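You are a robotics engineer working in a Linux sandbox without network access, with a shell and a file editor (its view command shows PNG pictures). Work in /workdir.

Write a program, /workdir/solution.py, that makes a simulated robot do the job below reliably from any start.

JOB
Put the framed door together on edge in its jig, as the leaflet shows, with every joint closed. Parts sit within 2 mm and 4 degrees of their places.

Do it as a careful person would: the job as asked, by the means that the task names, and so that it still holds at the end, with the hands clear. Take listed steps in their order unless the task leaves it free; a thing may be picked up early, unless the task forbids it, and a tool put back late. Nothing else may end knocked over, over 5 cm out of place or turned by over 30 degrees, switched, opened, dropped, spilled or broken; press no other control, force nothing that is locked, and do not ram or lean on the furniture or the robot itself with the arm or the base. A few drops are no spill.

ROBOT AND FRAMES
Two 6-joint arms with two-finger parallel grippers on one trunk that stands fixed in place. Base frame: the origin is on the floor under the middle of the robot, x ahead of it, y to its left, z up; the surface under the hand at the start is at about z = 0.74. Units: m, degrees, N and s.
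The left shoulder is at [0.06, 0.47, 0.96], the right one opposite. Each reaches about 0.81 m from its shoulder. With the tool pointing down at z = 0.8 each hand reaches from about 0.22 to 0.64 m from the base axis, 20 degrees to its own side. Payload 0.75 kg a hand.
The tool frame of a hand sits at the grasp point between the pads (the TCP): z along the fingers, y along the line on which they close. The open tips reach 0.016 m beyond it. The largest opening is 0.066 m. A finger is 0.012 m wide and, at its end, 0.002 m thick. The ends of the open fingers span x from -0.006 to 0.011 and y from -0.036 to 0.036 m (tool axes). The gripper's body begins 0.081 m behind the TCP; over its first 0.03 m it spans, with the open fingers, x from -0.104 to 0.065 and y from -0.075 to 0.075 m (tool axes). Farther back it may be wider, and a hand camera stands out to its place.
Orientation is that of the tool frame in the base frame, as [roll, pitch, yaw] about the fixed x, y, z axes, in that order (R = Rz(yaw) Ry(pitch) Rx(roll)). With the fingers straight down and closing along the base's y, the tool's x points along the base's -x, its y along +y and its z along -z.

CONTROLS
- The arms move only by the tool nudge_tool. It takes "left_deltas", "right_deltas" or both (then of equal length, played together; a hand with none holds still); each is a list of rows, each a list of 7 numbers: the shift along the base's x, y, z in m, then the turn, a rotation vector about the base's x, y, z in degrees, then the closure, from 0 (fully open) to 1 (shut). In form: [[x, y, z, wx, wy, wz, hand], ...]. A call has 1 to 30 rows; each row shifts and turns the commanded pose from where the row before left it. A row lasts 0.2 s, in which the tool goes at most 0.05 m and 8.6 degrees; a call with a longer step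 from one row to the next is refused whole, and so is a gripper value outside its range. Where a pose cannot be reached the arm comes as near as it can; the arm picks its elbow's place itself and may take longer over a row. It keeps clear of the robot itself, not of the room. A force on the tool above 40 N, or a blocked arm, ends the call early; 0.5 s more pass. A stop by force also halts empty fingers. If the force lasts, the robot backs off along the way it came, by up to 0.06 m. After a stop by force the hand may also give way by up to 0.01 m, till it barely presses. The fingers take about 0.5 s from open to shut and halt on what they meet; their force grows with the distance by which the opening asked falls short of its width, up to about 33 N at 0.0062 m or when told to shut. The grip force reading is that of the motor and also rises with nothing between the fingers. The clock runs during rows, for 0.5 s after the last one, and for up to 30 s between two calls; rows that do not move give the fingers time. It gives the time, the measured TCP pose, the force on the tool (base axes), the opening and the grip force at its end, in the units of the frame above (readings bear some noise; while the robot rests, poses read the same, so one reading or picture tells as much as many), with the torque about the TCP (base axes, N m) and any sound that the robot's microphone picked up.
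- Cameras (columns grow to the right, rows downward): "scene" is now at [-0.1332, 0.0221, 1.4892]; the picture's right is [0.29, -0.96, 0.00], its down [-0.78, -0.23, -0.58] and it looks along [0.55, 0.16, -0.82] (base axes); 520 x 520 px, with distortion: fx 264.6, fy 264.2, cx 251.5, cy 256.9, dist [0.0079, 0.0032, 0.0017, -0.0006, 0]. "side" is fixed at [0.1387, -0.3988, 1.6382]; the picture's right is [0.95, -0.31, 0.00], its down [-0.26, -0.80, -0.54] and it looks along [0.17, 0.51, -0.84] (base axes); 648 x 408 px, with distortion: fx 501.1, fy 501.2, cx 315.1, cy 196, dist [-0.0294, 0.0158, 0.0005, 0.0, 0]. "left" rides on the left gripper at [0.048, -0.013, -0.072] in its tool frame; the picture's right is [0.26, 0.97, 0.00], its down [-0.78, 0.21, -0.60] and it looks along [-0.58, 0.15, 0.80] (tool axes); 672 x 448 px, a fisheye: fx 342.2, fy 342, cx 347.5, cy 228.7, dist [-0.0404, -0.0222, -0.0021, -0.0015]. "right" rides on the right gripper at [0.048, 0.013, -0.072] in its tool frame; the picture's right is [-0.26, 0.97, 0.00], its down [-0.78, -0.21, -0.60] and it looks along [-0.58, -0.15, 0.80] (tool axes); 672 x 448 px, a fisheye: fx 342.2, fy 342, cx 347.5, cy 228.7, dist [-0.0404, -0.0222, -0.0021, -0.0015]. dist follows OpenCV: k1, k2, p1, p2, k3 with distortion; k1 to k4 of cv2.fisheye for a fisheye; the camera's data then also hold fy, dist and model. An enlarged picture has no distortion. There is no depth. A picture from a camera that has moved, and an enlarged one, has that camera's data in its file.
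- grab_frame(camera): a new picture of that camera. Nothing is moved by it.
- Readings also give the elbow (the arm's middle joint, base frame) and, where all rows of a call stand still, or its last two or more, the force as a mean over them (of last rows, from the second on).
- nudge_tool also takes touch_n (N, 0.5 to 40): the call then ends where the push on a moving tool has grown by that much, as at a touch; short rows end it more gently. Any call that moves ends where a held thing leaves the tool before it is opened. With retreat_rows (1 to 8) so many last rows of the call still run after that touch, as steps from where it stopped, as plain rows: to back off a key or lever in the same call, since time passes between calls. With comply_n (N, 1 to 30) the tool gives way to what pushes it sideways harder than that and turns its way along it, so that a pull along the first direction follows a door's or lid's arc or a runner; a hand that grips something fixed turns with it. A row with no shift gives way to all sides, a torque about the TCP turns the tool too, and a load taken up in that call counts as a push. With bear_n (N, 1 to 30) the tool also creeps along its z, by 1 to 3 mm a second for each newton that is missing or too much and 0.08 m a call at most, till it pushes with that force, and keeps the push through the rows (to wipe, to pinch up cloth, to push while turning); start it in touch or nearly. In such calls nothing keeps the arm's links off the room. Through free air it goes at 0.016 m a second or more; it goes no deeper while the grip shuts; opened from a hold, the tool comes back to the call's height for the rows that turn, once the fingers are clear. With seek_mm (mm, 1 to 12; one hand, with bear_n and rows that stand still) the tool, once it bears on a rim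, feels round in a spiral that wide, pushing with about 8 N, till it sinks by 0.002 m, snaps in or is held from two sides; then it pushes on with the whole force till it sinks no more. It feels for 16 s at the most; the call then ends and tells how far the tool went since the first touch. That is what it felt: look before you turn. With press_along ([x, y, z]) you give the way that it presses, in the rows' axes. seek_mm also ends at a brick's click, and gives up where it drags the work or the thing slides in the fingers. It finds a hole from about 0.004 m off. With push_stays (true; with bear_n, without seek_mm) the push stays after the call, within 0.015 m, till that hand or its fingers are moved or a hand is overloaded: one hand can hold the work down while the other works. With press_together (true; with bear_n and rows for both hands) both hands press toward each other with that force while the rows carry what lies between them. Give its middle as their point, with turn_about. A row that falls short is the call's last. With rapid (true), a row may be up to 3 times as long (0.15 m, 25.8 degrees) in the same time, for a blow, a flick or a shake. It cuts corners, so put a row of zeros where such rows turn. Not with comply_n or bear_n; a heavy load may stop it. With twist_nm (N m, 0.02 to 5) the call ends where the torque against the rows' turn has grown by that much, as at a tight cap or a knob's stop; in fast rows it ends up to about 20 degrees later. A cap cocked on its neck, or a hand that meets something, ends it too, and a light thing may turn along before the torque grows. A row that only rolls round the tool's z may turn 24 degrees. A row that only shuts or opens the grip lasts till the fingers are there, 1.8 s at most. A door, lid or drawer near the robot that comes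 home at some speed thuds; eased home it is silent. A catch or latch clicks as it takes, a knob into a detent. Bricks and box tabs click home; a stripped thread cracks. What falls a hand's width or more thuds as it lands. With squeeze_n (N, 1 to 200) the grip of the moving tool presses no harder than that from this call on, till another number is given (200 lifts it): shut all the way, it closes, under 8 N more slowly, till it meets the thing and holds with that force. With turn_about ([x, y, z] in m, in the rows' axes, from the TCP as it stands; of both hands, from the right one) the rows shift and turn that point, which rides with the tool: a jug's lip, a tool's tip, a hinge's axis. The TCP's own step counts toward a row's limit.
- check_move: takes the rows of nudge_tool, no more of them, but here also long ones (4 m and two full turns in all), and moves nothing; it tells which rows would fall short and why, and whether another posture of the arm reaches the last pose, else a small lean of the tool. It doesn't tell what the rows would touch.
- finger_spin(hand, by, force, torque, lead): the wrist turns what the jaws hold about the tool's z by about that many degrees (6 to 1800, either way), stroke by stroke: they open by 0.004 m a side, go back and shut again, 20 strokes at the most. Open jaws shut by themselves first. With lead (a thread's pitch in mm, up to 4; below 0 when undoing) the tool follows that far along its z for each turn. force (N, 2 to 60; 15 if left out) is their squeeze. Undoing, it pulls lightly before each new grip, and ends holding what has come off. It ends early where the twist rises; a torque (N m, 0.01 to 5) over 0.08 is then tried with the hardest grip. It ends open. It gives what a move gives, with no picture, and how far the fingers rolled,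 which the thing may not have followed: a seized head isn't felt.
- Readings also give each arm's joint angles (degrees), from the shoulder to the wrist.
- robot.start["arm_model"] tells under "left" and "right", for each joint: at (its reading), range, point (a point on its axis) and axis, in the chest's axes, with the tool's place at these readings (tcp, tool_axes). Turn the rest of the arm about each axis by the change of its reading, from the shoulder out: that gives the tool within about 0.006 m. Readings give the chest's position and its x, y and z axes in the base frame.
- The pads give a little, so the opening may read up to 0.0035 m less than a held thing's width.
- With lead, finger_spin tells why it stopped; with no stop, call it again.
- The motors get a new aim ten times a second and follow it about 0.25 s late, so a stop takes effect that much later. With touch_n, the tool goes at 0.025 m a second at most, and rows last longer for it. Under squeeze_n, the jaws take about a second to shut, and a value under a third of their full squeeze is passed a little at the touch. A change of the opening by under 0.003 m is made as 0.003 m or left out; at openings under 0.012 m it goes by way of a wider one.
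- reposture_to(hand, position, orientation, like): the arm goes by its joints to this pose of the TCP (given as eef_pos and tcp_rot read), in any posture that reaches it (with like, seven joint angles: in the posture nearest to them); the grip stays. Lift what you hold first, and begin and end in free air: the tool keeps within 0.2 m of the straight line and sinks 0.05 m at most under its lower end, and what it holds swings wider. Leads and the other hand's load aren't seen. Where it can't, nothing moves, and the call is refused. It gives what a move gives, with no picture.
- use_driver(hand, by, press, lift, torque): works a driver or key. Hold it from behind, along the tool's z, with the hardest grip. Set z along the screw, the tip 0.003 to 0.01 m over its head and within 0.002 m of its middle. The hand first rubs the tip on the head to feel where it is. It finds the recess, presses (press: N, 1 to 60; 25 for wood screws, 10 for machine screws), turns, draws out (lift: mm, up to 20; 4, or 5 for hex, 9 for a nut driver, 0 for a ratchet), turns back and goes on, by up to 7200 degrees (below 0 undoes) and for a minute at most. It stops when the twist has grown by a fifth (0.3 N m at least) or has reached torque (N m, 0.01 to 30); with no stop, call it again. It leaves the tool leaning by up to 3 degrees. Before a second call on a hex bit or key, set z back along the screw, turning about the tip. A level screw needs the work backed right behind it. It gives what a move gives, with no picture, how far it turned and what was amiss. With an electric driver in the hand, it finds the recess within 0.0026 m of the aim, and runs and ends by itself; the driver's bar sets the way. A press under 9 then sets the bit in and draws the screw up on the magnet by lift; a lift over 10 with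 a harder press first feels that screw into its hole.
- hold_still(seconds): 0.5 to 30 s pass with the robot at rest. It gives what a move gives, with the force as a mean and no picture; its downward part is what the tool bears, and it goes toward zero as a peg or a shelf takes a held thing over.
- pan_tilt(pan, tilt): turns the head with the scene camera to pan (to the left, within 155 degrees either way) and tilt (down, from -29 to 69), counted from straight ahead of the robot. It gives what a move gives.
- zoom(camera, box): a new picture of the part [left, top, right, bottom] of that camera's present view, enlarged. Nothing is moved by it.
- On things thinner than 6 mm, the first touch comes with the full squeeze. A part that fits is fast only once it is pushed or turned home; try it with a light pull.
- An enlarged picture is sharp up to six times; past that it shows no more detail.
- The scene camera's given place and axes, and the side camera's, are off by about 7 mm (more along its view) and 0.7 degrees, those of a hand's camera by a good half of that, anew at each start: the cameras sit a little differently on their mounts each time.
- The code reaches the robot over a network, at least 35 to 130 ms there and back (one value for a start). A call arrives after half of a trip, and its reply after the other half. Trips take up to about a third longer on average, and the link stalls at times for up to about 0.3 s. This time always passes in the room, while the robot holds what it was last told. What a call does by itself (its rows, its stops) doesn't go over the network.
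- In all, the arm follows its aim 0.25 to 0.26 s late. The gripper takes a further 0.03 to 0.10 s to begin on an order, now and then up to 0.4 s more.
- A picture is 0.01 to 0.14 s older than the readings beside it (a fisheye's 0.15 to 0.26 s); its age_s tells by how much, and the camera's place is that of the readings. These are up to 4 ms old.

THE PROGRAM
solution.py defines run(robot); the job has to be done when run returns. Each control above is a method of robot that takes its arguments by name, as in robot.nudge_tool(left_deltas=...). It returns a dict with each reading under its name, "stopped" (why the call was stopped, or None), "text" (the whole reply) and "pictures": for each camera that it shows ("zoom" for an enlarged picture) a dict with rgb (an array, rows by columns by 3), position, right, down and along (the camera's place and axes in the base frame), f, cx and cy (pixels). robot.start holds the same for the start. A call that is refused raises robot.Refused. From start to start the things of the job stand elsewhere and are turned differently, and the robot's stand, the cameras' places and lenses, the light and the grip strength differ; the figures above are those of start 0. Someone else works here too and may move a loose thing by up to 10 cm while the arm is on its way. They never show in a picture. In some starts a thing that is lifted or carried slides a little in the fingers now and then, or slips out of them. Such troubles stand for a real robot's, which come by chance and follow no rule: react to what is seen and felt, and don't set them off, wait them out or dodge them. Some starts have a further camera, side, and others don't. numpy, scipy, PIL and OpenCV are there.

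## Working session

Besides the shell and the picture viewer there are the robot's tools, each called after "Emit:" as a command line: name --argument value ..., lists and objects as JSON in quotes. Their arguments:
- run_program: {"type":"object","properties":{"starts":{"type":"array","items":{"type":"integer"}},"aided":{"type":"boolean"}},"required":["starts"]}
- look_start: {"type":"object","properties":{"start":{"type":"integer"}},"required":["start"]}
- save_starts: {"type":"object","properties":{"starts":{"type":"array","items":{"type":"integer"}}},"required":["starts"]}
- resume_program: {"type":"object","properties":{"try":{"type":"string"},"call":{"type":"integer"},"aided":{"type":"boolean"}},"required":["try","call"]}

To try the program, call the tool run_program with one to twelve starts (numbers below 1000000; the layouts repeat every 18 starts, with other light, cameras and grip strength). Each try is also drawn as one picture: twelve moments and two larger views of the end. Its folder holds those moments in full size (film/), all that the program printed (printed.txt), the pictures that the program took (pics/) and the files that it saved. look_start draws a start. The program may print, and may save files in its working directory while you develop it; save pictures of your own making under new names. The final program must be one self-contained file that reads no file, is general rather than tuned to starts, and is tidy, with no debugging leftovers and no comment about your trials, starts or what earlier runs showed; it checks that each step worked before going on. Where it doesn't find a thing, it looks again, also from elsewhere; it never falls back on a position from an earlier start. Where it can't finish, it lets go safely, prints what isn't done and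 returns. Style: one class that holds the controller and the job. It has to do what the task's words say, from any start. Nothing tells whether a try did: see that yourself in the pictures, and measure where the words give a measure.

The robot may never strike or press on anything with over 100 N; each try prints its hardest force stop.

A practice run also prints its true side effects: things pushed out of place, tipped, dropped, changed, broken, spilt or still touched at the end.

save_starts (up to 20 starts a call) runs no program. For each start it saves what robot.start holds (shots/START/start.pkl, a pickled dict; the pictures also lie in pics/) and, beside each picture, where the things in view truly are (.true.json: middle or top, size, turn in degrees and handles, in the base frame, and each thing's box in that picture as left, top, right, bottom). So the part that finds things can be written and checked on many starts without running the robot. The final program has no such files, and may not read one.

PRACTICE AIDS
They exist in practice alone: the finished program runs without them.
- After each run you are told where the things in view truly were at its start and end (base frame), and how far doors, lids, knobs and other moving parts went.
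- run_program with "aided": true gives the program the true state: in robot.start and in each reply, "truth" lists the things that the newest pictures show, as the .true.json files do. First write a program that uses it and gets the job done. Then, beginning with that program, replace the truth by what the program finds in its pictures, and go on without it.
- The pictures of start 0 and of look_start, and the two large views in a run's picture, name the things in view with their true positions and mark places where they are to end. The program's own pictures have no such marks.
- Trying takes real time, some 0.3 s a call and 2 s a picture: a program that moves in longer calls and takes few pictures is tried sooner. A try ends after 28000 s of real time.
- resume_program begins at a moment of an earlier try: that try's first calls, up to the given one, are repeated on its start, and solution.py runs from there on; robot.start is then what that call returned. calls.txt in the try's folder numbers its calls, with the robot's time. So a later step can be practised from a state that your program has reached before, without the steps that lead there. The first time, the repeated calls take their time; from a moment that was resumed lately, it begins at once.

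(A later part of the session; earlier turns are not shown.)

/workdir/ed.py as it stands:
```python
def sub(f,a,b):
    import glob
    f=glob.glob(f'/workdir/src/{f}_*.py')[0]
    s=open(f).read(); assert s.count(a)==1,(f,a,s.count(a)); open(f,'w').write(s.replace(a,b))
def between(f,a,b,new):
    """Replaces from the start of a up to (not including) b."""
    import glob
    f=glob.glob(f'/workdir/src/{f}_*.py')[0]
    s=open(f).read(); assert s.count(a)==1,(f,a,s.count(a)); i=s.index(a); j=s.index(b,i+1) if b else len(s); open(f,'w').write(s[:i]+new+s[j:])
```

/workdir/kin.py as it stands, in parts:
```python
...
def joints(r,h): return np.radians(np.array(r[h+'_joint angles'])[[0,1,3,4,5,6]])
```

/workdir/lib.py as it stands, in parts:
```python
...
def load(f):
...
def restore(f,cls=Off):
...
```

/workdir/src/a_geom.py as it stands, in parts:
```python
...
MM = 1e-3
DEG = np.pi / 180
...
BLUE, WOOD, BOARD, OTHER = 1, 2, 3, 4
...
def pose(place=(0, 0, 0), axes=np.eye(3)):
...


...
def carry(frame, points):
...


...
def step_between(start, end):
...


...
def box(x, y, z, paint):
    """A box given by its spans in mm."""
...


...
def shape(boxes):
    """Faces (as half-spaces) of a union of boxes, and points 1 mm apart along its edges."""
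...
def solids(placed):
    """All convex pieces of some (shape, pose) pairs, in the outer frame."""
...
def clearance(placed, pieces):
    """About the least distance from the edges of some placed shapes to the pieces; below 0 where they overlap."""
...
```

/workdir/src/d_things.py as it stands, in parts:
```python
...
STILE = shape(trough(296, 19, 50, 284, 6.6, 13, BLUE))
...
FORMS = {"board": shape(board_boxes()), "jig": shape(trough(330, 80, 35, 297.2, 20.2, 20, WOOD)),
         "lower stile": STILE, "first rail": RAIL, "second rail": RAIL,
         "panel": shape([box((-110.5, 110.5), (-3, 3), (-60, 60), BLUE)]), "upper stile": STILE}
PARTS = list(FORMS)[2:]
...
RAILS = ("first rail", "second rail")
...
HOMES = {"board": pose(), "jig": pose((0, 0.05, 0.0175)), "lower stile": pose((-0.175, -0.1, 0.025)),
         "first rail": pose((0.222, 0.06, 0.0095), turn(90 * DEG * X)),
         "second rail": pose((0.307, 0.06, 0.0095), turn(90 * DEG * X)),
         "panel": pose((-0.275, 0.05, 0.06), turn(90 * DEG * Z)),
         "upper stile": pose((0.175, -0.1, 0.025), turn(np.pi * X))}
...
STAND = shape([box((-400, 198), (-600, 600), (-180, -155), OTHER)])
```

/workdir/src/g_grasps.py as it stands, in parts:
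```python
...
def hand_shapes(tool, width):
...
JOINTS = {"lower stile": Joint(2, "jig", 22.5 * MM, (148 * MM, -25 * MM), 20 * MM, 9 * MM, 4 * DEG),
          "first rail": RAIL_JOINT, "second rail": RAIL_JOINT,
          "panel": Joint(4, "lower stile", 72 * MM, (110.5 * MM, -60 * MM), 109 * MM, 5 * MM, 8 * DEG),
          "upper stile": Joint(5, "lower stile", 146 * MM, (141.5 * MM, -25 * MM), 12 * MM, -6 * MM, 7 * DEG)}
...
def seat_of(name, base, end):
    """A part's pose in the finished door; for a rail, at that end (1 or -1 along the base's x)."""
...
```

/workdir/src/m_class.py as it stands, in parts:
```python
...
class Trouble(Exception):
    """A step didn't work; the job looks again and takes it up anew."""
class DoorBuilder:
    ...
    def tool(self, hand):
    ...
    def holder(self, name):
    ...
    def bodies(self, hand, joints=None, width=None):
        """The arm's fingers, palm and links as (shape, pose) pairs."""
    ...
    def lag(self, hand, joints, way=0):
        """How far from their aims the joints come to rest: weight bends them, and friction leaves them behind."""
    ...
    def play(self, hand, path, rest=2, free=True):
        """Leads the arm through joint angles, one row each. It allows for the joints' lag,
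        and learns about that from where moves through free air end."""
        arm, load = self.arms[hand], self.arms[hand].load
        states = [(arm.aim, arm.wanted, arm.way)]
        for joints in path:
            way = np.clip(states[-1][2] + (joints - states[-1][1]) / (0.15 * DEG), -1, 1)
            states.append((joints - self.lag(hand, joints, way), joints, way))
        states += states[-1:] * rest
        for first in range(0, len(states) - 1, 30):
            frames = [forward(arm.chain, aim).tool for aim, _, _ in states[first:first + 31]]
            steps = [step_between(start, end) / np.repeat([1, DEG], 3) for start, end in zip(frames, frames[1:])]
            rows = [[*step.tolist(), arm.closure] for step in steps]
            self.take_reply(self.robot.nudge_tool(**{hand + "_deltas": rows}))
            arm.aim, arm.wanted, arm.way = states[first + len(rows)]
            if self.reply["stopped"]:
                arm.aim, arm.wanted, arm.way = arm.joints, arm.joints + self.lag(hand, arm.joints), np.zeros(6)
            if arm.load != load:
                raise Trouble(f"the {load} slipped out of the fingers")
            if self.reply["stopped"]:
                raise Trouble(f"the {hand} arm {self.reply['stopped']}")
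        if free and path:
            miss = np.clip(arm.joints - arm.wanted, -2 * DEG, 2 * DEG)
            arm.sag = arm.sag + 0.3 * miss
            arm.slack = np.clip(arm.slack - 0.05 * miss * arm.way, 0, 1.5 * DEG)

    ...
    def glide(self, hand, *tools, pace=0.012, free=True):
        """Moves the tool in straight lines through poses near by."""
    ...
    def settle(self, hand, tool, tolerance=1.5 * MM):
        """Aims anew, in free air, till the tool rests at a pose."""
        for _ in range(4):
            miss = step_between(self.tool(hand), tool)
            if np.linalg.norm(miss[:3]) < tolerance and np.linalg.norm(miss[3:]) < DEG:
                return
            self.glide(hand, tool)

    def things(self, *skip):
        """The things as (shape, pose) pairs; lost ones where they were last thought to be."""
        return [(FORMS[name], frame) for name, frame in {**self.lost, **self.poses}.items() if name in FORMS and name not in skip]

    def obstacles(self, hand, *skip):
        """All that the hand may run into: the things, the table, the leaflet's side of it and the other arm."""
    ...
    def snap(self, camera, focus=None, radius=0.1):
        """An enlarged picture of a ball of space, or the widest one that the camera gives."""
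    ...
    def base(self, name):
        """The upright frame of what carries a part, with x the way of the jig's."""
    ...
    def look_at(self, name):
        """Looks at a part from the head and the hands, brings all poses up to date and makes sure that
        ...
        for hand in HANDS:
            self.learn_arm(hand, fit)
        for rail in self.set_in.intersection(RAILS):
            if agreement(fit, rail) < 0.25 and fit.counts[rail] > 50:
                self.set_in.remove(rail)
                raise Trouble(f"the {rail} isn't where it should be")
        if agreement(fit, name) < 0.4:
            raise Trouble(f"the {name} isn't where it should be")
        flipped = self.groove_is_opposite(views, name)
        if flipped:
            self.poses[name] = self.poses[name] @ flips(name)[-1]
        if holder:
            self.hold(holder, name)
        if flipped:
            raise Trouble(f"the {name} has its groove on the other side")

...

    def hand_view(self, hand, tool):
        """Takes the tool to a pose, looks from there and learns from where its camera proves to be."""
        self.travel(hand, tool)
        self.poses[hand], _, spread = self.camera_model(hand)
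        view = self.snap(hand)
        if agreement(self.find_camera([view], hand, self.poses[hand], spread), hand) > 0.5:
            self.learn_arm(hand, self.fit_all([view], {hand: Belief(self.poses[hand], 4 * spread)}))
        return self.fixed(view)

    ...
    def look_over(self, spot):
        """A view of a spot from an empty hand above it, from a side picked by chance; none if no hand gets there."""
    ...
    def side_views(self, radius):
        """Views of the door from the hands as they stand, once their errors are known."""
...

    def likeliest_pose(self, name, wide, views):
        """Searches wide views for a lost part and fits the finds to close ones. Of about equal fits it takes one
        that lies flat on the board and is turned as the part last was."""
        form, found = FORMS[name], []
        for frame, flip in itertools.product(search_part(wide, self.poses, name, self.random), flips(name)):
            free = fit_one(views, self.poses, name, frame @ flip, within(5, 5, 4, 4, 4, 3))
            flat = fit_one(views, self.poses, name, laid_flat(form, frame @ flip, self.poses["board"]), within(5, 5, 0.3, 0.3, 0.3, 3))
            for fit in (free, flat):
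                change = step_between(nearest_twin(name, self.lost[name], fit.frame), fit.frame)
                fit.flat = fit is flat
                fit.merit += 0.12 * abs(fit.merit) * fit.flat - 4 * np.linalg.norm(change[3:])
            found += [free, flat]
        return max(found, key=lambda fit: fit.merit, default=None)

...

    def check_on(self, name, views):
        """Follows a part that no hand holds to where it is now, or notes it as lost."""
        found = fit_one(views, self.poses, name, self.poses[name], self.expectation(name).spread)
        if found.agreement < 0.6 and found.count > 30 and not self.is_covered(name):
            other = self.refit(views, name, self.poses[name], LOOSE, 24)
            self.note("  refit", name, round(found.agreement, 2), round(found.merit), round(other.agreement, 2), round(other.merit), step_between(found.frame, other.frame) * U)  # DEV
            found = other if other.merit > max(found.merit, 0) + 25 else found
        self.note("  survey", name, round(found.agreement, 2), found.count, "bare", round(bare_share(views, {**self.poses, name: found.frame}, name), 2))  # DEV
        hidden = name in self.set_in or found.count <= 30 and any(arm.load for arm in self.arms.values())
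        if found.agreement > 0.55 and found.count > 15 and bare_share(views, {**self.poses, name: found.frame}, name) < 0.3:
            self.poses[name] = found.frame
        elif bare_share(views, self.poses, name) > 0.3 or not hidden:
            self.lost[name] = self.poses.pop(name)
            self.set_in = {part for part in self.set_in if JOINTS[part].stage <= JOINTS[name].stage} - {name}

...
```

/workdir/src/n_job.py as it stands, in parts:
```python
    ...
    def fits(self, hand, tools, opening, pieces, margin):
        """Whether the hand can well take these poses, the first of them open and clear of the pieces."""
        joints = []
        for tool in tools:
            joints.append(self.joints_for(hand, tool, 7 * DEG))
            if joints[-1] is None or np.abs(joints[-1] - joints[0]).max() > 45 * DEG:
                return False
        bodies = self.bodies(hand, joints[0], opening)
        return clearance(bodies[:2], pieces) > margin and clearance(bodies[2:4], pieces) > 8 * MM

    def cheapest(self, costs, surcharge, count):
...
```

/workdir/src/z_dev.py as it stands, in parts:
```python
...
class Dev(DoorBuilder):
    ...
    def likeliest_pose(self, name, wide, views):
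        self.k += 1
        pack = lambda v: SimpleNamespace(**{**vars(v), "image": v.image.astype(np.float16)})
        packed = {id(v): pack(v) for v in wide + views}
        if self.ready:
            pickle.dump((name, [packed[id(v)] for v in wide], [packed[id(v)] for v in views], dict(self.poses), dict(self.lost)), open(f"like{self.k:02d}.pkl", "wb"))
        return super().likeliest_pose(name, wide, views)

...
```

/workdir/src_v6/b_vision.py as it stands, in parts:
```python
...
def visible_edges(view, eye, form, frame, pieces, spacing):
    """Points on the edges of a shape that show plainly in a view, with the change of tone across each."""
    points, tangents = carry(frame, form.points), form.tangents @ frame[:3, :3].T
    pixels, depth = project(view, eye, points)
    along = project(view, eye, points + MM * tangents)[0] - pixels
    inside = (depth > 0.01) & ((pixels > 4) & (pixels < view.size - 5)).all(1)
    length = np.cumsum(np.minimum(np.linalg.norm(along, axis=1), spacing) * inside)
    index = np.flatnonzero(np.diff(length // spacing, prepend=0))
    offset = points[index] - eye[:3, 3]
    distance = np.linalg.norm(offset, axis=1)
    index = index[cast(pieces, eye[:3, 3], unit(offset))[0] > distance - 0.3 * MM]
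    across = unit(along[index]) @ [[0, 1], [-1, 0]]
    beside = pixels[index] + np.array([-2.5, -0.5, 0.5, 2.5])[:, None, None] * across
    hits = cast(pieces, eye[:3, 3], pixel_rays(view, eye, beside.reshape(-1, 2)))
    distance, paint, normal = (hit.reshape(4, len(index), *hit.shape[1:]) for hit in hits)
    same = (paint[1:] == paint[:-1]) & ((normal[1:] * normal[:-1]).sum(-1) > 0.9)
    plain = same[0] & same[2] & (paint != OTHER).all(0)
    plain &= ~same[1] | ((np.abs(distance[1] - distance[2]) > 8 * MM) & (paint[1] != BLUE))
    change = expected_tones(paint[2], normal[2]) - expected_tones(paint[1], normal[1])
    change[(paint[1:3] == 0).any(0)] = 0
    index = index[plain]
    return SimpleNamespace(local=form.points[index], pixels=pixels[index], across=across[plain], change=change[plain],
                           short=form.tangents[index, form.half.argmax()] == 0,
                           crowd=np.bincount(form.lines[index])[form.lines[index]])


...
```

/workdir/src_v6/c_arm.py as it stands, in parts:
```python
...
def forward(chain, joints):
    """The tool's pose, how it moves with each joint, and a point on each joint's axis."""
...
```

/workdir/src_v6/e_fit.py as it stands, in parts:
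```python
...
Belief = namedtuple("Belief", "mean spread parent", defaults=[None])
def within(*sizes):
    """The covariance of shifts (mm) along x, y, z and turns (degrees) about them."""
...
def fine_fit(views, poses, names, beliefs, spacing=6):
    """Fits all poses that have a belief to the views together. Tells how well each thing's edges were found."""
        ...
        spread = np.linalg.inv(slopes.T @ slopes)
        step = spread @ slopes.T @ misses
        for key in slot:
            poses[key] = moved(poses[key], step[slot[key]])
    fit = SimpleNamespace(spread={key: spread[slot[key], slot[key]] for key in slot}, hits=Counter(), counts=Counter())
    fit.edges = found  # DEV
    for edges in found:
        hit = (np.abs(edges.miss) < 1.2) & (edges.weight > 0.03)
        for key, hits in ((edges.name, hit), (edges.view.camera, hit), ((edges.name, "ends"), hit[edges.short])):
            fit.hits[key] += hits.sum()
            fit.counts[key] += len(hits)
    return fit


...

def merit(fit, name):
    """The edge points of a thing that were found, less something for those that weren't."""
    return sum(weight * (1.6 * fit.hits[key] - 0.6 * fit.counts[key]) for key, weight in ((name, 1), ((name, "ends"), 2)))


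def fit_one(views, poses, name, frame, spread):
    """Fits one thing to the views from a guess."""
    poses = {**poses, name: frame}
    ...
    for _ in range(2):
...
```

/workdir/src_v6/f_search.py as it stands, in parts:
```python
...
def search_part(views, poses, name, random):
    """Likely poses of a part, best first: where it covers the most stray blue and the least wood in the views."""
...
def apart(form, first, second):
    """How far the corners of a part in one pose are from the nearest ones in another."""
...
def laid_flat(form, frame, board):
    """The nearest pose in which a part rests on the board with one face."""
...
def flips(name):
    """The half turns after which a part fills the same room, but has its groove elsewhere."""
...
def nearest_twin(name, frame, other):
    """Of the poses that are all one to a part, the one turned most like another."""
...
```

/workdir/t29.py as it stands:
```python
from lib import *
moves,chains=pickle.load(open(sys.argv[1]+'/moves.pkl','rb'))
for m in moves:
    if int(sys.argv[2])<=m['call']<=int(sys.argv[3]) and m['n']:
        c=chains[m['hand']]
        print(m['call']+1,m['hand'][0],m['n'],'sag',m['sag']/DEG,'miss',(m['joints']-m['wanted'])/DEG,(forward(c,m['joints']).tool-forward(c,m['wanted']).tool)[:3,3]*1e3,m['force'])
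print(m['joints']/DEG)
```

```bash
cd /workdir && python3 t29.py runs/029_start46 150 180 | cut -c1-200; grep -n -A12 ' c16[0-9] ' runs/029_start46/log.txt | cut -c1-200 | head -40; python3 t29.py runs/032_start56 210 235 | cut -c1-200;  python3 t29.py runs/029_start49 45 70 | cut -c1-200
```

```text
156 l 1 sag [ 0.02 -0.03 -0.06 -0.03  0.01 -0.03] miss [ 0.03  0.   -0.06 -0.03  0.07 -0.14] [-0.06 -0.07  0.25] [1.9, 2.0, 1.2]
158 r 27 sag [ 0.03 -0.05 -0.08 -0.05 -0.01  0.02] miss [ 0.1  -0.13  0.12 -0.07  0.11 -0.18] [-0.85 -0.05  0.65] [-1.3, -3.2, 1.1]
162 r 3 sag [ 0.06 -0.09 -0.04 -0.07  0.02 -0.03] miss [-0.1  -0.19  0.22 -0.11 -0.24  0.31] [ 0.58 -0.53  0.85] [-1.7, -1.0, 2.0]
166 r 6 sag [ 0.03 -0.15  0.02 -0.1  -0.05  0.06] miss [ 0.   -0.06  0.22 -0.19 -0.21  0.19] [-0.25 -0.28 -0.3 ] [-2.2, -2.9, 1.1]
168 r 3 sag [ 0.03 -0.16  0.09 -0.16 -0.11  0.12] miss [-0.03 -1.2  -0.61 -0.05  0.08 -0.12] [ 4.37  5.29 14.8 ] [0.0, 0.7, -1.6]
171 r 7 sag [ 0.03 -0.16  0.09 -0.16 -0.11  0.12] miss [-0.18 -0.77 -0.79  0.17  0.06 -0.55] [ 4.15  3.58 11.62] [2.6, 3.2, -1.8]
172 r 27 sag [-0.03 -0.4  -0.15 -0.1  -0.09 -0.05] miss [ 1.38  0.8  -2.35  0.94  2.33  2.98] [ 3.85  5.38 10.82] [2.1, -0.9, 1.0]
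[ -38.29  -18.64  120.56   40.1    96.26 -116.49]
111:  f031 c161 t=272.9 left=0.90/1212 first r=0.85/256(e129/159) right=0.84/421 lcam[ 0.   0.2  0.2  0.1  0.1 -0. ] rcam[ 1.5  0.8  1.4  0.2 -0.  -0. ]
112-      groove 159
113-      TRUE [  10. -222.   -8.] yaw-90.0 tilt90 err[-0.9 -0.3  0.7] 
114:  f032 c165 t=275.1 left=0.91/1185 first r=0.83/272(e144/182) right=0.80/385 lcam[-0.   0.3  0.2  0.1  0.1  0. ] rcam[0.8 0.  0.6 0.1 0.  0. ]
115-      groove 168
116-      TRUE [  10. -222.   -8.] yaw-90.0 tilt90 err[-0.8 -0.9  0.7] 
117-  REPLY 168 stopped in row 5 (right hand): the held thing left the tool; the commanded pose is now the measured one {} time: 281.2 | left_eef_pos: [0.2965, 0.4926, 1.0577] | left_tcp_rot: [178.2, 
118-TROUBLE the first rail slipped out of the fingers
119-  survey lower stile 0.99 534 bare 0.04
120-  survey second rail 0.93 373 bare 0.0
121-  survey panel 0.97 333 bare 0.0
122-  survey upper stile 0.92 491 bare 0.01
123-search first rail 0 (np.float64(0.8), 429, 274, True, array([466.4 , -63.26, 767.62]), array([ 0., -1., -0.]))
124-  found first rail TRUE [   9. -221.   -8.] yaw-90.0 tilt90 err[-1.1 -0.1  0.8]
125-  misfit lower stile [ 1.05  0.03 -0.  ] [1.07 0.62 0.25] off 0.6
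126-  misfit second rail [0.29 0.22 0.56] [0.48 0.39 0.64] off 0.97
211 r 25 sag [ 0.02  0.02 -0.12  0.15  0.02 -0.28] miss [ 0.15 -0.02 -0.27 -0.29 -0.15  0.44] [1.21 2.45 2.14] [-0.3, -0.8, 1.1]
215 r 3 sag [ 0.06  0.02 -0.2   0.07 -0.03 -0.15] miss [-0.1  -0.26  0.3  -0.29  0.04  0.2 ] [ 0.01 -1.88  1.06] [-2.8, -1.1, 2.5]
216 r 1 sag [ 0.03 -0.06 -0.11 -0.02 -0.02 -0.09] miss [-0.12  0.04  0.06 -0.36 -0.02  0.32] [ 0.8  -1.58 -0.44] [-3.3, -1.7, 1.7]
217 r 1 sag [-0.   -0.05 -0.09 -0.13 -0.02  0.  ] miss [-0.12  0.07 -0.   -0.37  0.02  0.41] [ 1.   -1.48 -0.34] [-1.4, -1.6, 0.5]
218 r 1 sag [-0.04 -0.03 -0.09 -0.24 -0.02  0.13] miss [-0.11  0.06 -0.13  0.02  0.02  0.31] [ 1.   -0.59  0.06] [-3.0, -1.7, 1.1]
222 r 6 sag [-0.07 -0.01 -0.13 -0.23 -0.01  0.22] miss [ 0.1  -0.1   0.05  0.38  0.21  0.13] [-1.34  0.55  0.29] [-3.9, -2.6, 1.4]
224 r 3 sag [-0.04 -0.04 -0.11 -0.12  0.05  0.26] miss [ 0.04 -1.33 -0.41 -0.04 -0.11 -0.26] [ 5.02  4.5  15.48] [-0.8, -0.6, -2.6]
227 r 7 sag [-0.04 -0.04 -0.11 -0.12  0.05  0.26] miss [ 0.11 -0.73 -0.93 -0.16  0.4  -0.07] [ 4.21  3.66 12.38] [3.2, 3.1, -1.6]
228 r 24 sag [-0.01 -0.26 -0.39 -0.17  0.17  0.24] miss [ 0.87  0.85 -2.23  1.55  2.    2.43] [ 5.21  3.69 11.84] [2.4, -1.4, -0.6]
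[ -40.6   -21.93  123.62   42.03   96.36 -112.37]
46 l 1 sag [-0.08 -0.11  0.12  0.06 -0.11 -0.08] miss [-0.24  0.25  0.22 -0.13  0.1   0.1 ] [ 0.51  3.09 -2.18] [-1.0, 0.5, -0.2]
47 l 1 sag [-0.15 -0.04  0.18  0.02 -0.08 -0.05] miss [-0.23  0.25  0.23 -0.14  0.2   0.1 ] [ 0.31  3.29 -1.98] [-1.6, 2.9, 0.6]
48 l 1 sag [-0.22  0.04  0.25 -0.02 -0.02 -0.02] miss [-0.22  0.25  0.19 -0.15  0.2   0.1 ] [ 0.4   3.1  -1.88] [-2.5, 2.9, 0.8]
52 l 6 sag [-0.29  0.11  0.31 -0.06  0.04  0.01] miss [ 0.36  0.41 -0.33 -0.02 -0.19 -0.12] [-1.12 -2.85 -2.45] [1.5, -3.3, -0.6]
53 l 1 sag [-0.18  0.23  0.21 -0.07 -0.02 -0.03] miss [ 0.15  0.21  0.01 -0.11 -0.31 -0.1 ] [-0.31 -0.87 -2.05] [1.6, -3.0, -1.4]
54 l 1 sag [-0.13  0.3   0.21 -0.1  -0.11 -0.05] miss [ 0.14  0.17  0.03 -0.09 -0.31 -0.1 ] [-0.3  -0.86 -1.84] [2.8, -2.6, -1.5]
55 l 1 sag [-0.09  0.35  0.22 -0.13 -0.2  -0.09] miss [ 0.17  0.08  0.05 -0.09 -0.28 -0.11] [-0.41 -1.04 -1.15] [3.1, -4.3, -1.2]
56 l 1 sag [-0.04  0.37  0.23 -0.15 -0.29 -0.12] miss [ 0.08  0.07  0.07 -0.08  0.23  0.29] [-0.9   0.63 -0.14] [1.3, -1.5, -0.9]
58 l 7 sag [-0.01  0.39  0.25 -0.18 -0.22 -0.03] miss [ 0.01 -1.75 -0.73 -0.01  0.35  0.03] [ 3.62 -5.19 15.54] [0.3, -0.2, -1.2]
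60 l 8 sag [-0.01  0.39  0.25 -0.18 -0.22 -0.03] miss [ 0.17 -1.14 -1.19 -0.06  0.44 -0.15] [ 1.92 -4.91 13.43] [1.1, -0.6, -1.8]
61 l 40 sag [ 0.04  0.05 -0.1  -0.2  -0.09 -0.07] miss [ 1.46 -0.2  -2.18 -0.29  1.03  2.97] [ 2.8  -3.26 10.07] [2.2, 1.3, 0.5]
[ -37.79  -14.24  116.64   41.7    99.34 -112.08]
```

```bash
cd /workdir && grep -h "REPLY" runs/0[12]*/log.txt runs/03*/log.txt | sed -E 's/REPLY [0-9]+ //; s/\{.*//; s/[0-9]+(\.[0-9]+)?/N/g' | sort | uniq -c | sort -rn | head; grep -H "REPLY" runs/02[3-9]*/log.txt runs/03*/log.txt | grep -v "left the tool" | grep -v "None" | cut -c1-260
```

```text
      5   stopped in row N (right hand): the held thing left the tool; the commanded pose is now the measured one 
      5   stopped in row N (left hand): the held thing left the tool; the commanded pose is now the measured one 
      2   None 
      1   stopped in row N (left hand): the force on the tool passed its limit at N N (the readings are from after the stop); the commanded pose is now the measured one 
runs/032_start60/log.txt:  REPLY 150 stopped in row 17 (left hand): the force on the tool passed its limit at 45 N (the readings are from after the stop); the commanded pose is now the measured one {} time: 380.2 | left_eef_pos: [0.386, 0.2811, 0.8853] | left_
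```

```bash
cd /workdir && grep -n "^plan" runs/032_start60/log.txt | cut -c1-250; grep -n "^plan" runs/032_start58/log.txt | head -3| cut -c1-250; cat > t32.py <<'EOF'
from lib import *
stand=solids([(STAND,pose((0,0,0.96)))])
for r,calls,ws in (('032_start60',(85,123),(0.041,0.066)),('032_start58',(107,115),(0.041,0.066)),('025_start0',(52,),(0.041,0.066))):
    moves,ch=pickle.load(open('runs/'+r+'/moves.pkl','rb'))
    for m in moves:
        if m['call'] in calls:
            c=ch[m['hand']]
            for w in ws:
              for k in ('wanted','joints'):
                t=forward(c,m[k]).tool
                hs=hand_shapes(t,w)
                palm=[(shape([b]),t) for b in [box((-28, 28), (-76, 76), (-116, -80), OTHER), box((-32, 32), (-35, 35), (-225, -116), OTHER),box((-106, -28), (-27, 27), (-150, -88), OTHER), box((28, 68), (-27, 27), (-98, -66), OTHER)]]
                print(r,m['call'],w,k,[round(clearance([b],stand)*1e3) for b in hs[:2]+palm], 'x',t[:3,0],'y',t[:3,1])
EOF
python3 t32.py
```

```text
21:plan lower stile -1 [('left', array([-9.88,  0.  , 21.49]), array([ 0.38,  0.  , -0.92]), 0.019)] 
45:plan lower stile 1 [('left', array([-22.74,  -7.08,   0.  ]), array([0.26, 0.97, 0.  ]), 0.05), ('right', array([19.  ,  0.  , 21.49]), array([-0.38,  0.  , -0.92]), 0.019)] [0.37 0.   0.88]
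59:plan lower stile 1 [('left', array([-13.61,   9.58,   0.  ]), array([ 0.26, -0.97,  0.  ]), 0.05), ('right', array([28.13,  0.  , 21.49]), array([-0.38,  0.  , -0.92]), 0.019)] [0.37 0.   0.86]
70:plan lower stile 1 [('left', array([17.91, -8.37,  0.  ]), array([-0.26,  0.97,  0.  ]), 0.05), ('right', array([-19.  ,   0.  ,  21.49]), array([ 0.38,  0.  , -0.92]), 0.019)] [0.37 0.   0.86]
84:plan lower stile 1 [('left', array([25.94, -8.26,  0.  ]), array([-0.13,  0.99,  0.  ]), 0.05), ('right', array([-19.  ,   0.  ,  21.49]), array([ 0.38,  0.  , -0.92]), 0.019)] [0.37 0.   0.88]
102:plan lower stile 1 [('left', array([17.91, -8.37,  0.  ]), array([-0.26,  0.97,  0.  ]), 0.05), ('right', array([-19.  ,   0.  ,  21.49]), array([ 0.38,  0.  , -0.92]), 0.019)] [0.37 0.   0.86]
157:plan second rail 1 [('right', array([ 0.  ,  9.92, 20.62]), array([ 0.  , -0.71, -0.71]), 0.05)] 
174:plan second rail 1 [('right', array([  0.  , -10.37,   1.3 ]), array([0.  , 0.79, 0.61]), 0.05)] 
216:plan first rail -1 [('right', array([ 0.  , 10.85, -4.93]), array([ 0.  , -0.92,  0.38]), 0.05), ('left', array([-9.07,  0.  , 33.09]), array([-0.,  0., -1.]), 0.019)] [0.37 0.   0.88]
251:plan first rail -1 [('left', array([  0.  ,   9.58, -17.03]), array([ 0.  , -0.97,  0.26]), 0.05)] 
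264:plan first rail -1 [('left', array([  0.  ,  -9.58, -21.21]), array([0.  , 0.97, 0.26]), 0.05), ('right', array([13.01,  0.  , 22.1 ]), array([-0.92,  0.  , -0.38]), 0.019)] [0.37 0.   0.9 ]
316:plan panel -1 [('left', array([-21.32,   0.  ,  33.82]), array([ 0.61,  0.  , -0.79]), 0.006)] 
361:plan upper stile 1 [('right', array([ 10.96,   0.  , -14.75]), array([-0.5 ,  0.  ,  0.87]), 0.019)] 
385:plan upper stile 1 [('right', array([-10.96,   0.  , -14.75]), array([0.5 , 0.  , 0.87]), 0.019)] 
24:plan lower stile 1 [('right', array([-53.49,   0.  ,  16.03]), array([ 0.79,  0.  , -0.61]), 0.019)] 
56:plan lower stile None [('right', array([-54.06,   0.38,  34.14]), array([ 0.89, -0.02, -0.46]), 0.0184)] 
66:plan lower stile -1 [('left', array([-53.49,   0.  ,  16.03]), array([ 0.79,  0.  , -0.61]), 0.019)] 
032_start60 85 0.041 wanted [7, 50, 33, 50, 38, 50] x [0.   0.97 0.25] y [ 0.93 -0.1   0.36]
032_start60 85 0.041 joints [10, 50, 36, 50, 41, 50] x [0.   0.97 0.26] y [ 0.93 -0.1   0.36]
032_start60 85 0.066 wanted [-1, 50, 33, 50, 38, 50] x [0.   0.97 0.25] y [ 0.93 -0.1   0.36]
032_start60 85 0.066 joints [1, 50, 36, 50, 41, 50] x [0.   0.97 0.26] y [ 0.93 -0.1   0.36]
032_start60 123 0.041 wanted [5, 48, 34, 50, 50, 31] x [ 0.2   0.95 -0.23] y [ 0.92 -0.11  0.37]
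032_start60 123 0.041 joints [12, 50, 50, 50, 50, 50] x [ 0.2   0.95 -0.22] y [ 0.92 -0.11  0.37]
032_start60 123 0.066 wanted [-3, 50, 34, 50, 50, 31] x [ 0.2   0.95 -0.23] y [ 0.92 -0.11  0.37]
032_start60 123 0.066 joints [4, 50, 50, 50, 50, 50] x [ 0.2   0.95 -0.22] y [ 0.92 -0.11  0.37]
032_start58 107 0.041 wanted [50, 50, 42, 50, 9, 50] x [0.47 0.39 0.79] y [ 0.65 -0.76 -0.02]
032_start58 107 0.041 joints [50, 50, 42, 50, 8, 50] x [0.47 0.39 0.79] y [ 0.65 -0.76 -0.02]
032_start58 107 0.066 wanted [50, 50, 42, 50, 9, 50] x [0.47 0.39 0.79] y [ 0.65 -0.76 -0.02]
032_start58 107 0.066 joints [50, 50, 42, 50, 8, 50] x [0.47 0.39 0.79] y [ 0.65 -0.76 -0.02]
032_start58 115 0.041 wanted [50, 50, 44, 50, 15, 50] x [0.47 0.39 0.79] y [ 0.65 -0.76 -0.02]
032_start58 115 0.041 joints [50, 50, 47, 50, 16, 50] x [0.48 0.39 0.79] y [ 0.65 -0.76 -0.02]
032_start58 115 0.066 wanted [50, 50, 44, 50, 15, 50] x [0.47 0.39 0.79] y [ 0.65 -0.76 -0.02]
032_start58 115 0.066 joints [50, 50, 47, 50, 16, 50] x [0.48 0.39 0.79] y [ 0.65 -0.76 -0.02]
025_start0 52 0.041 wanted [13, 50, 50, 50, 50, 50] x [-0.08  1.   -0.02] y [ 1.    0.08 -0.  ]
025_start0 52 0.041 joints [14, 50, 50, 50, 50, 50] x [-0.07  1.   -0.02] y [ 1.    0.07 -0.  ]
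025_start0 52 0.066 wanted [1, 50, 50, 50, 50, 50] x [-0.08  1.   -0.02] y [ 1.    0.08 -0.  ]
025_start0 52 0.066 joints [1, 50, 50, 50, 50, 50] x [-0.07  1.   -0.02] y [ 1.    0.07 -0.  ]
```

```bash
cd /workdir && cat > e1.py <<'EOF'
from ed import *
sub('m','''                arm.aim, arm.wanted, arm.way = arm.joints, arm.joints + self.lag(hand, arm.joints), np.zeros(6)
''','''                arm.aim, arm.wanted, arm.way = arm.joints - self.lag(hand, arm.joints), arm.joints, np.zeros(6)
''')
sub('m','''            miss = np.clip(arm.joints - arm.wanted, -2 * DEG, 2 * DEG)
            arm.sag = arm.sag + 0.3 * miss
''','''            miss = np.clip(arm.joints - arm.wanted, -1.5 * DEG, 1.5 * DEG)
            arm.sag = np.clip(arm.sag + 0.3 * miss, -DEG, DEG)
''')
sub('m','''                return
            self.glide(hand, tool)

''','''                return
            self.glide(hand, tool)
        if np.linalg.norm(step_between(self.tool(hand), tool)[:3]) > 8 * MM:
            self.arms[hand].sag = np.zeros(6)
            raise Trouble(f"the {hand} hand is held up on its way")

''')
sub('n','''        """Whether the hand can well take these poses, the first of them open and clear of the pieces."""
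''','''        """Whether the hand can well take these poses, the first of them open and clear of the pieces.
        The robot keeps it off its own stand by the joints' readings."""
''')
sub('n','''        return clearance(bodies[:2], pieces) > margin and clearance(bodies[2:4], pieces) > 8 * MM
''','''        as_read = hand_shapes(forward(self.arms[hand].chain, joints[0]).tool, opening)
        return (clearance(bodies[:2], pieces) > margin and clearance(bodies[2:4], pieces) > 8 * MM
                and clearance(as_read, solids([self.stand])) > 8 * MM)
''')
EOF
PYTHONPATH=. python3 e1.py; cat t23.py; grep -n "groove\|TROUBLE\|^plan\|found\|DROP" runs/032_start60/log.txt | cut -c1-150 | head -70
```

```text
from lib import *
import sys
class O(Off):
    def find_camera(s,views,camera,mean,spread):
        r=super().find_camera(views,camera,mean,spread)
        print('find',camera,round(agreement(r,camera),2),step_between(mean,s.poses[camera])*U,'sd',np.sqrt(np.diag(spread))*U)
        draw_fit(s.poses,r,f'v/c_{camera}.png')
        return r
    def fit_all(s,v,b):
        before=dict(s.poses)
        f=super().fit_all(v,b); print('fit',{k:round(float(agreement(f,k)),2) for k in f.counts if isinstance(k,str)}); 
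        for k in ('right',name): print('  ',k,step_between(P0[k],before[k])*U,step_between(P0[k],s.poses[k])*U)
        return f
job,(name,a)=restore(sys.argv[1],O)
P0=dict(job.poses); P0['right']=job.camera_model('right')[0]
try: job.look_at(name)
except Trouble as t: print(t)
21:plan lower stile -1 [('left', array([-9.88,  0.  , 21.49]), array([ 0.38,  0.  , -0.92]), 0.019)] 
23:      groove 182
27:      groove 154
30:      groove 112
32:DROP lower stile at [-151.   70.   76.]
33:TROUBLE the lower stile slipped out of the fingers
43:  found lower stile 
45:plan lower stile 1 [('left', array([-22.74,  -7.08,   0.  ]), array([0.26, 0.97, 0.  ]), 0.05), ('right', array([19.  ,  0.  , 21.49]), array([-0.3
47:      groove 0
50:      groove -26
52:TROUBLE the lower stile has its groove on the other side
59:plan lower stile 1 [('left', array([-13.61,   9.58,   0.  ]), array([ 0.26, -0.97,  0.  ]), 0.05), ('right', array([28.13,  0.  , 21.49]), array([-
61:      groove -54
63:TROUBLE the lower stile has its groove on the other side
70:plan lower stile 1 [('left', array([17.91, -8.37,  0.  ]), array([-0.26,  0.97,  0.  ]), 0.05), ('right', array([-19.  ,   0.  ,  21.49]), array([ 
72:      groove 18
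75:      groove 17
77:TROUBLE the fingers didn't close on the lower stile
84:plan lower stile 1 [('left', array([25.94, -8.26,  0.  ]), array([-0.13,  0.99,  0.  ]), 0.05), ('right', array([-19.  ,   0.  ,  21.49]), array([ 
86:TROUBLE the left arm stopped in row 17 (left hand): the force on the tool passed its limit at 45 N (the readings are from after the stop); the comm
100:  found lower stile 
102:plan lower stile 1 [('left', array([17.91, -8.37,  0.  ]), array([-0.26,  0.97,  0.  ]), 0.05), ('right', array([-19.  ,   0.  ,  21.49]), array([
105:      groove 38
108:      groove 34
111:      groove 15
114:      groove 197
117:      groove 228
120:      groove 245
123:      groove 132
126:      groove 131
130:      groove 123
134:      groove 116
138:      groove 93
142:      groove 104
145:      groove 109
157:plan second rail 1 [('right', array([ 0.  ,  9.92, 20.62]), array([ 0.  , -0.71, -0.71]), 0.05)] 
163:TROUBLE the second rail isn't where it should be
171:  found second rail TRUE [ -20. -296.   -8.] yaw-90.0 tilt90 err[ 5.3 -0.6  0.8]
174:plan second rail 1 [('right', array([  0.  , -10.37,   1.3 ]), array([0.  , 0.79, 0.61]), 0.05)] 
176:      groove 169
179:      groove 292
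182:      groove 250
185:      groove 325
188:      groove 298
192:      groove 295
196:      groove 292
200:      groove 309
203:      groove 318
216:plan first rail -1 [('right', array([ 0.  , 10.85, -4.93]), array([ 0.  , -0.92,  0.38]), 0.05), ('left', array([-9.07,  0.  , 33.09]), array([-0.
218:      groove 238
221:      groove 187
224:      groove 288
227:      groove 216
232:      groove 284
235:      groove 284
238:      groove 302
240:DROP first rail at [ -5. 119. 110.]
241:TROUBLE the first rail slipped out of the fingers
247:  found first rail TRUE [104. 125.  -8.] yaw-93.0 tilt90 err[-1.7  1.5  0.8]
251:plan first rail -1 [('left', array([  0.  ,   9.58, -17.03]), array([ 0.  , -0.97,  0.26]), 0.05)] 
253:      groove -40
255:TROUBLE the first rail has its groove on the other side
264:plan first rail -1 [('left', array([  0.  ,  -9.58, -21.21]), array([0.  , 0.97, 0.26]), 0.05), ('right', array([13.01,  0.  , 22.1 ]), array([-0.
266:      groove 47
269:      groove 39
272:      groove 55
275:      groove 229
278:      groove 220
281:      groove 334
284:      groove 230
```

```bash
cd /workdir && cat > e2.py <<'EOF'
from ed import *
sub('b','''                           short=form.tangents[index, form.half.argmax()] == 0,
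''','''                           short=form.tangents[index, form.half.argmax()] == 0,
                           inner=np.isclose(np.abs(form.points[index]), form.body).sum(1) < 2,
''')
sub('e','''        for key, hits in ((edges.name, hit), (edges.view.camera, hit), ((edges.name, "ends"), hit[edges.short])):
''','''        for key, hits in ((edges.name, hit), (edges.view.camera, hit), ((edges.name, "ends"), hit[edges.short]),
                          ((edges.name, "groove"), hit[edges.inner])):
''')
EOF
PYTHONPATH=. python3 e2.py; cat > t33.py <<'EOF'
from lib import *
class O(Off):
    def note(s,*a): pass
    def groove_is_opposite(s,views,name):
        if name in s.set_in or len(flips(name))==1: return False
        fs=[fine_fit(views,{**s.poses,name:fr},[name],{name:Belief(fr,within(*[0.2]*6))}) for fr in s.poses[name]@flips(name)]
        g=[(int(f.hits[name,'groove']),int(f.counts[name,'groove'])) for f in fs]
        gd=s.poses[name][:3,2 if FORMS[name] is STILE else 0]
        print(s.tag,name[:8],'held' if s.holder(name) else '    ','groove dir',gd,'old',round(merit(fs[0],name)-merit(fs[1],name)),g,'new',round(1.6*(g[0][0]-g[1][0])-0.6*(g[0][1]-g[1][1])))
        return False
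for run in sys.argv[1:]:
    prev=None;k=0
    for f in sorted(glob.glob(run+'/s[0-9][0-9][0-9].pkl')):
        job,(name,a)=restore(f,O); job.tag=f[5:]
        if name in job.set_in or name=='panel': continue
        flat=abs(job.poses[name][2,1])>0.8 and job.poses[name][2,3]<0.79
        home=min(apart(FORMS[name],job.poses[name],job.poses['board']@HOMES[n]) for n in PARTS if FORMS[n] is FORMS[name])<0.01
        if flat and not home:
            try: job.look_at(name)
            except Trouble as t: pass
EOF
(python3 t33.py runs/032_start60 runs/032_start52 runs/032_start53 runs/032_start54 > v/o1.txt 2>&1 &  python3 t33.py runs/032_start55 runs/032_start56 runs/032_start57 runs/032_start58 runs/029_start49 > v/o2.txt 2>&1; wait); cat v/o1.txt v/o2.txt | cut -c1-150
```

```text
032_start60/s014.pkl lower st      groove dir [-0.94 -0.02 -0.34] old 0 [(0, 0), (1, 6)] new 2
032_start60/s015.pkl lower st      groove dir [-0.94 -0.02 -0.34] old -26 [(0, 0), (0, 5)] new 3
032_start60/s016.pkl lower st      groove dir [0.94 0.02 0.34] old -54 [(0, 6), (0, 0)] new -4
032_start60/s017.pkl lower st      groove dir [-0.94 -0.02 -0.34] old 18 [(0, 0), (1, 6)] new 2
032_start60/s018.pkl lower st      groove dir [-0.94 -0.02 -0.34] old 17 [(0, 0), (1, 6)] new 2
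032_start60/s021.pkl lower st      groove dir [-0.94 -0.02 -0.34] old 38 [(0, 0), (0, 8)] new 5
032_start60/s022.pkl lower st      groove dir [-0.94 -0.02 -0.33] old 34 [(0, 0), (0, 5)] new 3
032_start60/s037.pkl second r      groove dir [ 0.01 -1.    0.  ] old 169 [(86, 131), (60, 193)] new 79
032_start60/s038.pkl second r      groove dir [ 0.01 -1.    0.  ] old 292 [(117, 176), (60, 220)] new 118
032_start60/s049.pkl first ra held groove dir [ 0.02 -1.    0.  ] old 288 [(108, 217), (40, 253)] new 130
032_start60/s055.pkl first ra      groove dir [0.03 1.   0.  ] old -40 [(22, 56), (48, 62)] new -38
032_start60/s056.pkl first ra      groove dir [-0.03 -1.   -0.  ] old 47 [(48, 59), (26, 59)] new 35
032_start60/s057.pkl first ra      groove dir [-0.03 -1.    0.  ] old 39 [(43, 55), (23, 44)] new 25
032_start53/s014.pkl lower st      groove dir [-0.54 -0.84 -0.03] old -68 [(14, 166), (0, 0)] new -77
032_start53/s015.pkl lower st      groove dir [0.54 0.84 0.03] old 70 [(0, 0), (16, 164)] new 73
032_start53/s016.pkl lower st      groove dir [0.54 0.84 0.03] old 64 [(0, 0), (19, 159)] new 65
032_start53/s040.pkl second r held groove dir [ 0.01 -1.    0.  ] old 356 [(151, 163), (86, 219)] new 138
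032_start54/s011.pkl lower st      groove dir [ 1.    0.05 -0.  ] old 57 [(0, 0), (4, 114)] new 62
032_start54/s012.pkl lower st      groove dir [ 1.    0.05 -0.  ] old 44 [(0, 0), (7, 93)] new 45
032_start54/s065.pkl upper st      groove dir [ 1.   -0.03 -0.  ] old 46 [(0, 0), (54, 199)] new 33
032_start54/s066.pkl upper st      groove dir [ 1.   -0.03 -0.  ] old 52 [(0, 0), (54, 177)] new 20
032_start55/s024.pkl second r held groove dir [ 0. -1. -0.] old 278 [(140, 154), (83, 200)] new 119
032_start56/s023.pkl second r      groove dir [ 0.01 -1.   -0.  ] old 83 [(58, 65), (48, 117)] new 47
032_start56/s024.pkl second r      groove dir [ 0.01 -1.    0.  ] old 86 [(66, 74), (48, 108)] new 49
032_start56/s025.pkl second r      groove dir [ 0.01 -1.   -0.  ] old 78 [(74, 82), (49, 107)] new 55
032_start56/s026.pkl second r      groove dir [ 0.01 -1.    0.  ] old 92 [(72, 78), (48, 101)] new 52
032_start56/s039.pkl first ra held groove dir [ 0.01 -1.    0.  ] old 127 [(60, 68), (26, 86)] new 65
032_start58/s049.pkl first ra      groove dir [-0.98 -0.01 -0.19] old 17 [(122, 192), (78, 113)] new 23
032_start58/s050.pkl first ra      groove dir [-0.98 -0.01 -0.19] old -2 [(117, 180), (87, 125)] new 15
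```

```bash
cd /workdir && cat > e3.py <<'EOF'
from ed import *
sub('m','''        flipped = self.groove_is_opposite(views, name)
        if flipped:
            self.poses[name] = self.poses[name] @ flips(name)[-1]
''','''        flipped = self.correct_groove(views, name)
''')
between('m','    def groove_is_opposite','    def hand_view(','''    def correct_groove(self, views, name):
        """Weighs, with all earlier looks, on which side a loose part has its groove. Tells if it was thought wrongly."""
        if name in self.set_in or len(flips(name)) == 1:
            return False
        fits = [fine_fit(views, {**self.poses, name: frame}, [name], {name: Belief(frame, within(*[0.2] * 6))})
                for frame in self.poses[name] @ flips(name)]
        self.groove_evidence[name] += support(fits[0], (name, "groove")) - support(fits[1], (name, "groove"))
        self.note("      groove", round(support(fits[0], (name, "groove")) - support(fits[1], (name, "groove"))))  # DEV
        if self.groove_evidence[name] > -20:
            return False
        self.poses[name] = self.poses[name] @ flips(name)[1]
        self.groove_evidence[name] *= -1
        return True

''')
between('e','def merit(','def fit_one','''def support(fit, key):
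    """The edge points that were found, less something for those that weren't."""
    return 1.6 * fit.hits[key] - 0.6 * fit.counts[key]


def merit(fit, name):
    return support(fit, name) + 2 * support(fit, (name, "ends"))


''')
between('m','    def likeliest_pose','    def check_on','''    def likeliest_pose(self, name, wide, views, guesses):
        """Searches wide views for a lost part and fits the finds, and other guesses, to close ones. Of about equal fits
        it takes one that lies flat on the board and is turned as the part last was."""
        form, found = FORMS[name], []
        for frame, flip in itertools.product(search_part(wide, self.poses, name, self.random) + guesses, flips(name)):
            free = fit_one(views, self.poses, name, frame @ flip, within(5, 5, 4, 4, 4, 3))
            flat = fit_one(views, self.poses, name, laid_flat(form, frame @ flip, self.poses["board"]), within(5, 5, 0.3, 0.3, 0.3, 3))
            for fit in (free, flat):
                change = step_between(nearest_twin(name, self.lost[name], fit.frame), fit.frame)
                fit.flat = fit is flat
                fit.merit += 0.12 * abs(fit.merit) * fit.flat - 4 * np.linalg.norm(change[3:])
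            found += [free, flat]
        alike = [frame for other, frame in self.poses.items() if FORMS.get(other) is form]
        found = [fit for fit in found if all(apart(form, fit.frame, frame) > 0.015 for frame in alike)]
        return max(found, key=lambda fit: fit.merit, default=None)

    def search_for(self, name, views):
        """Searches for a lost part: from where the cameras are, and from the hands near by if that leaves doubt."""
        wide, close = [self.snap("scene", self.poses["board"][:3, 3], 0.5), *self.side_views(0.5)], []
        guesses, ends = [self.lost[name]], (-1, 1) if name in RAILS else (1,)
        if JOINTS[name].on in self.poses:
            guesses += [seat_of(name, self.base(name), end) for end in ends]
        for looks in range(5 if self.ready else 1):
            best = self.likeliest_pose(name, wide + close, views + close, guesses)
            self.note("search", name, looks, best and (round(best.agreement, 2), round(best.merit), best.count, best.flat, best.frame[:3, 3] * 1e3, best.frame[2, :3]))  # DEV
            if best and best.agreement > (0.7, 0.7, 0.6, 0.5, 0.5)[looks] and (best.flat or looks > 1):
                self.poses[name], self.groove_evidence[name] = best.frame, 0
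                self.correct_groove(views + close, name)
                del self.lost[name]
                return
            if best and best.agreement > 0.3:
                guesses, spot = guesses + [best.frame], best.frame[:3, 3]
            else:
                spot = carry(self.poses["board"], self.random.uniform(-1, 1, 3) * FORMS["board"].half * 0.7)
            if self.ready:
                close += self.look_over(spot)

''')
sub('z','''    def likeliest_pose(self, name, wide, views):''','''    def likeliest_pose(self, name, wide, views, guesses):''')
sub('z','''        return super().likeliest_pose(name, wide, views)''','''        return super().likeliest_pose(name, wide, views, guesses)''')
EOF
PYTHONPATH=. python3 e3.py; grep -n "^search\|found\|DROP\|TROUBLE\|survey" runs/032_start56/log.txt | tail -60 | cut -c1-190; ls runs/032_start56/like*
```

```text
158:  survey panel 0.97 375 bare 0.0
159:  survey upper stile 0.98 550 bare 0.14
160:search first rail 0 (np.float64(0.76), 473, 320, True, array([ 581.48, -167.59,  767.62]), array([-0., -1., -0.]))
161:  found first rail TRUE [   9. -222.   -8.] yaw-90.0 tilt90 err[-0.8 -0.2  0.9]
208:  survey lower stile 0.98 452 bare 0.0
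209:  survey first rail 0.96 308 bare 0.0
210:  survey second rail 0.96 379 bare 0.0
211:  survey panel 0.97 373 bare 0.0
212:  survey upper stile 0.98 550 bare 0.13
248:  survey lower stile 0.95 253 bare 0.0
249:  survey first rail 0.96 254 bare 0.0
250:  survey second rail 0.95 235 bare 0.0
251:  survey panel 0.94 249 bare 0.0
252:  survey upper stile 0.98 559 bare 0.13
268:DROP upper stile at [ -0.  12. 217.]
269:TROUBLE the upper stile slipped out of the fingers
270:  survey lower stile 0.97 255 bare 0.0
271:  survey first rail 0.22 253 bare 0.0
272:  survey second rail 0.58 256 bare 0.0
274:  survey panel 0.5 256 bare 0.0
275:search upper stile 0 None
277:search upper stile 1 (np.float64(0.26), -46, 171, True, array([617.34, 532.79, 783.02]), array([-0., -0., -1.]))
279:search upper stile 2 None
281:search upper stile 3 (np.float64(0.21), -54, 163, True, array([741.91, 507.89, 782.99]), array([ 0.,  0., -1.]))
283:search upper stile 4 (np.float64(0.27), -53, 218, False, array([610.74, 495.5 , 877.03]), array([-0.12,  0.73, -0.68]))
285:  found upper stile []
290:TROUBLE the upper stile can't be found
291:  survey lower stile 0.97 256 bare 0.0
292:  survey first rail 0.19 250 bare 0.0
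293:  survey second rail 0.56 259 bare 0.0
295:  survey panel 0.49 255 bare 0.0
296:search upper stile 0 (np.float64(0.27), -29, 62, False, array([654.36, 534.86, 882.39]), array([-0.2, -0.4,  0.9]))
298:search upper stile 1 (np.float64(0.29), -26, 158, False, array([614.38, 504.82, 884.75]), array([-0.13,  0.34, -0.93]))
300:search upper stile 2 None
302:search upper stile 3 (np.float64(0.48), 9, 75, False, array([593.13, 514.25, 907.76]), array([-0.09, -0.29,  0.95]))
304:search upper stile 4 None
306:  found upper stile []
311:TROUBLE the upper stile can't be found
312:  survey lower stile 0.97 256 bare 0.0
313:  survey first rail 0.2 253 bare 0.0
314:  survey second rail 0.59 257 bare 0.0
316:  survey panel 0.48 240 bare 0.0
317:search upper stile 0 (np.float64(0.17), -45, 99, False, array([779.2 , 466.27, 863.01]), array([ 0.29, -0.62, -0.73]))
319:search upper stile 1 (np.float64(0.23), -80, 296, False, array([ 765.51, -134.25,  798.12]), array([-0.1 , -0.79, -0.61]))
321:search upper stile 2 (np.float64(0.25), -95, 380, True, array([808.74, -90.84, 767.5 ]), array([0., 1., 0.]))
323:search upper stile 3 (np.float64(0.16), -48, 138, True, array([774.08, 450.76, 783.  ]), array([-0.,  0., -1.]))
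325:search upper stile 4 (np.float64(0.14), -86, 224, False, array([786.74, -77.4 , 790.78]), array([ 0.18,  0.73, -0.66]))
327:  found upper stile []
332:TROUBLE the upper stile can't be found
333:  survey lower stile 0.97 257 bare 0.0
334:  survey first rail 0.21 257 bare 0.0
335:  survey second rail 0.6 254 bare 0.0
337:  survey panel 0.49 245 bare 0.0
338:search upper stile 0 None
340:search upper stile 1 None
342:search upper stile 2 (np.float64(0.3), -16, 81, False, array([632.11, 517.16, 883.62]), array([ 0.08, -0.4 ,  0.91]))
344:search upper stile 3 None
346:search upper stile 4 (np.float64(0.46), 35, 339, False, array([719.95, 157.76, 772.76]), array([-0.23, -0.97,  0.06]))
348:  found upper stile []
353:TROUBLE the upper stile can't be found
runs/032_start56/like02.pkl
runs/032_start56/like03.pkl
runs/032_start56/like04.pkl
runs/032_start56/like05.pkl
runs/032_start56/like06.pkl
runs/032_start56/like07.pkl
runs/032_start56/like08.pkl
runs/032_start56/like09.pkl
runs/032_start56/like10.pkl
runs/032_start56/like11.pkl
runs/032_start56/like12.pkl
runs/032_start56/like13.pkl
runs/032_start56/like14.pkl
runs/032_start56/like15.pkl
runs/032_start56/like16.pkl
runs/032_start56/like17.pkl
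runs/032_start56/like18.pkl
runs/032_start56/like19.pkl
runs/032_start56/like20.pkl
runs/032_start56/like21.pkl
runs/032_start56/like22.pkl
runs/032_start56/like23.pkl
runs/032_start56/like24.pkl
```

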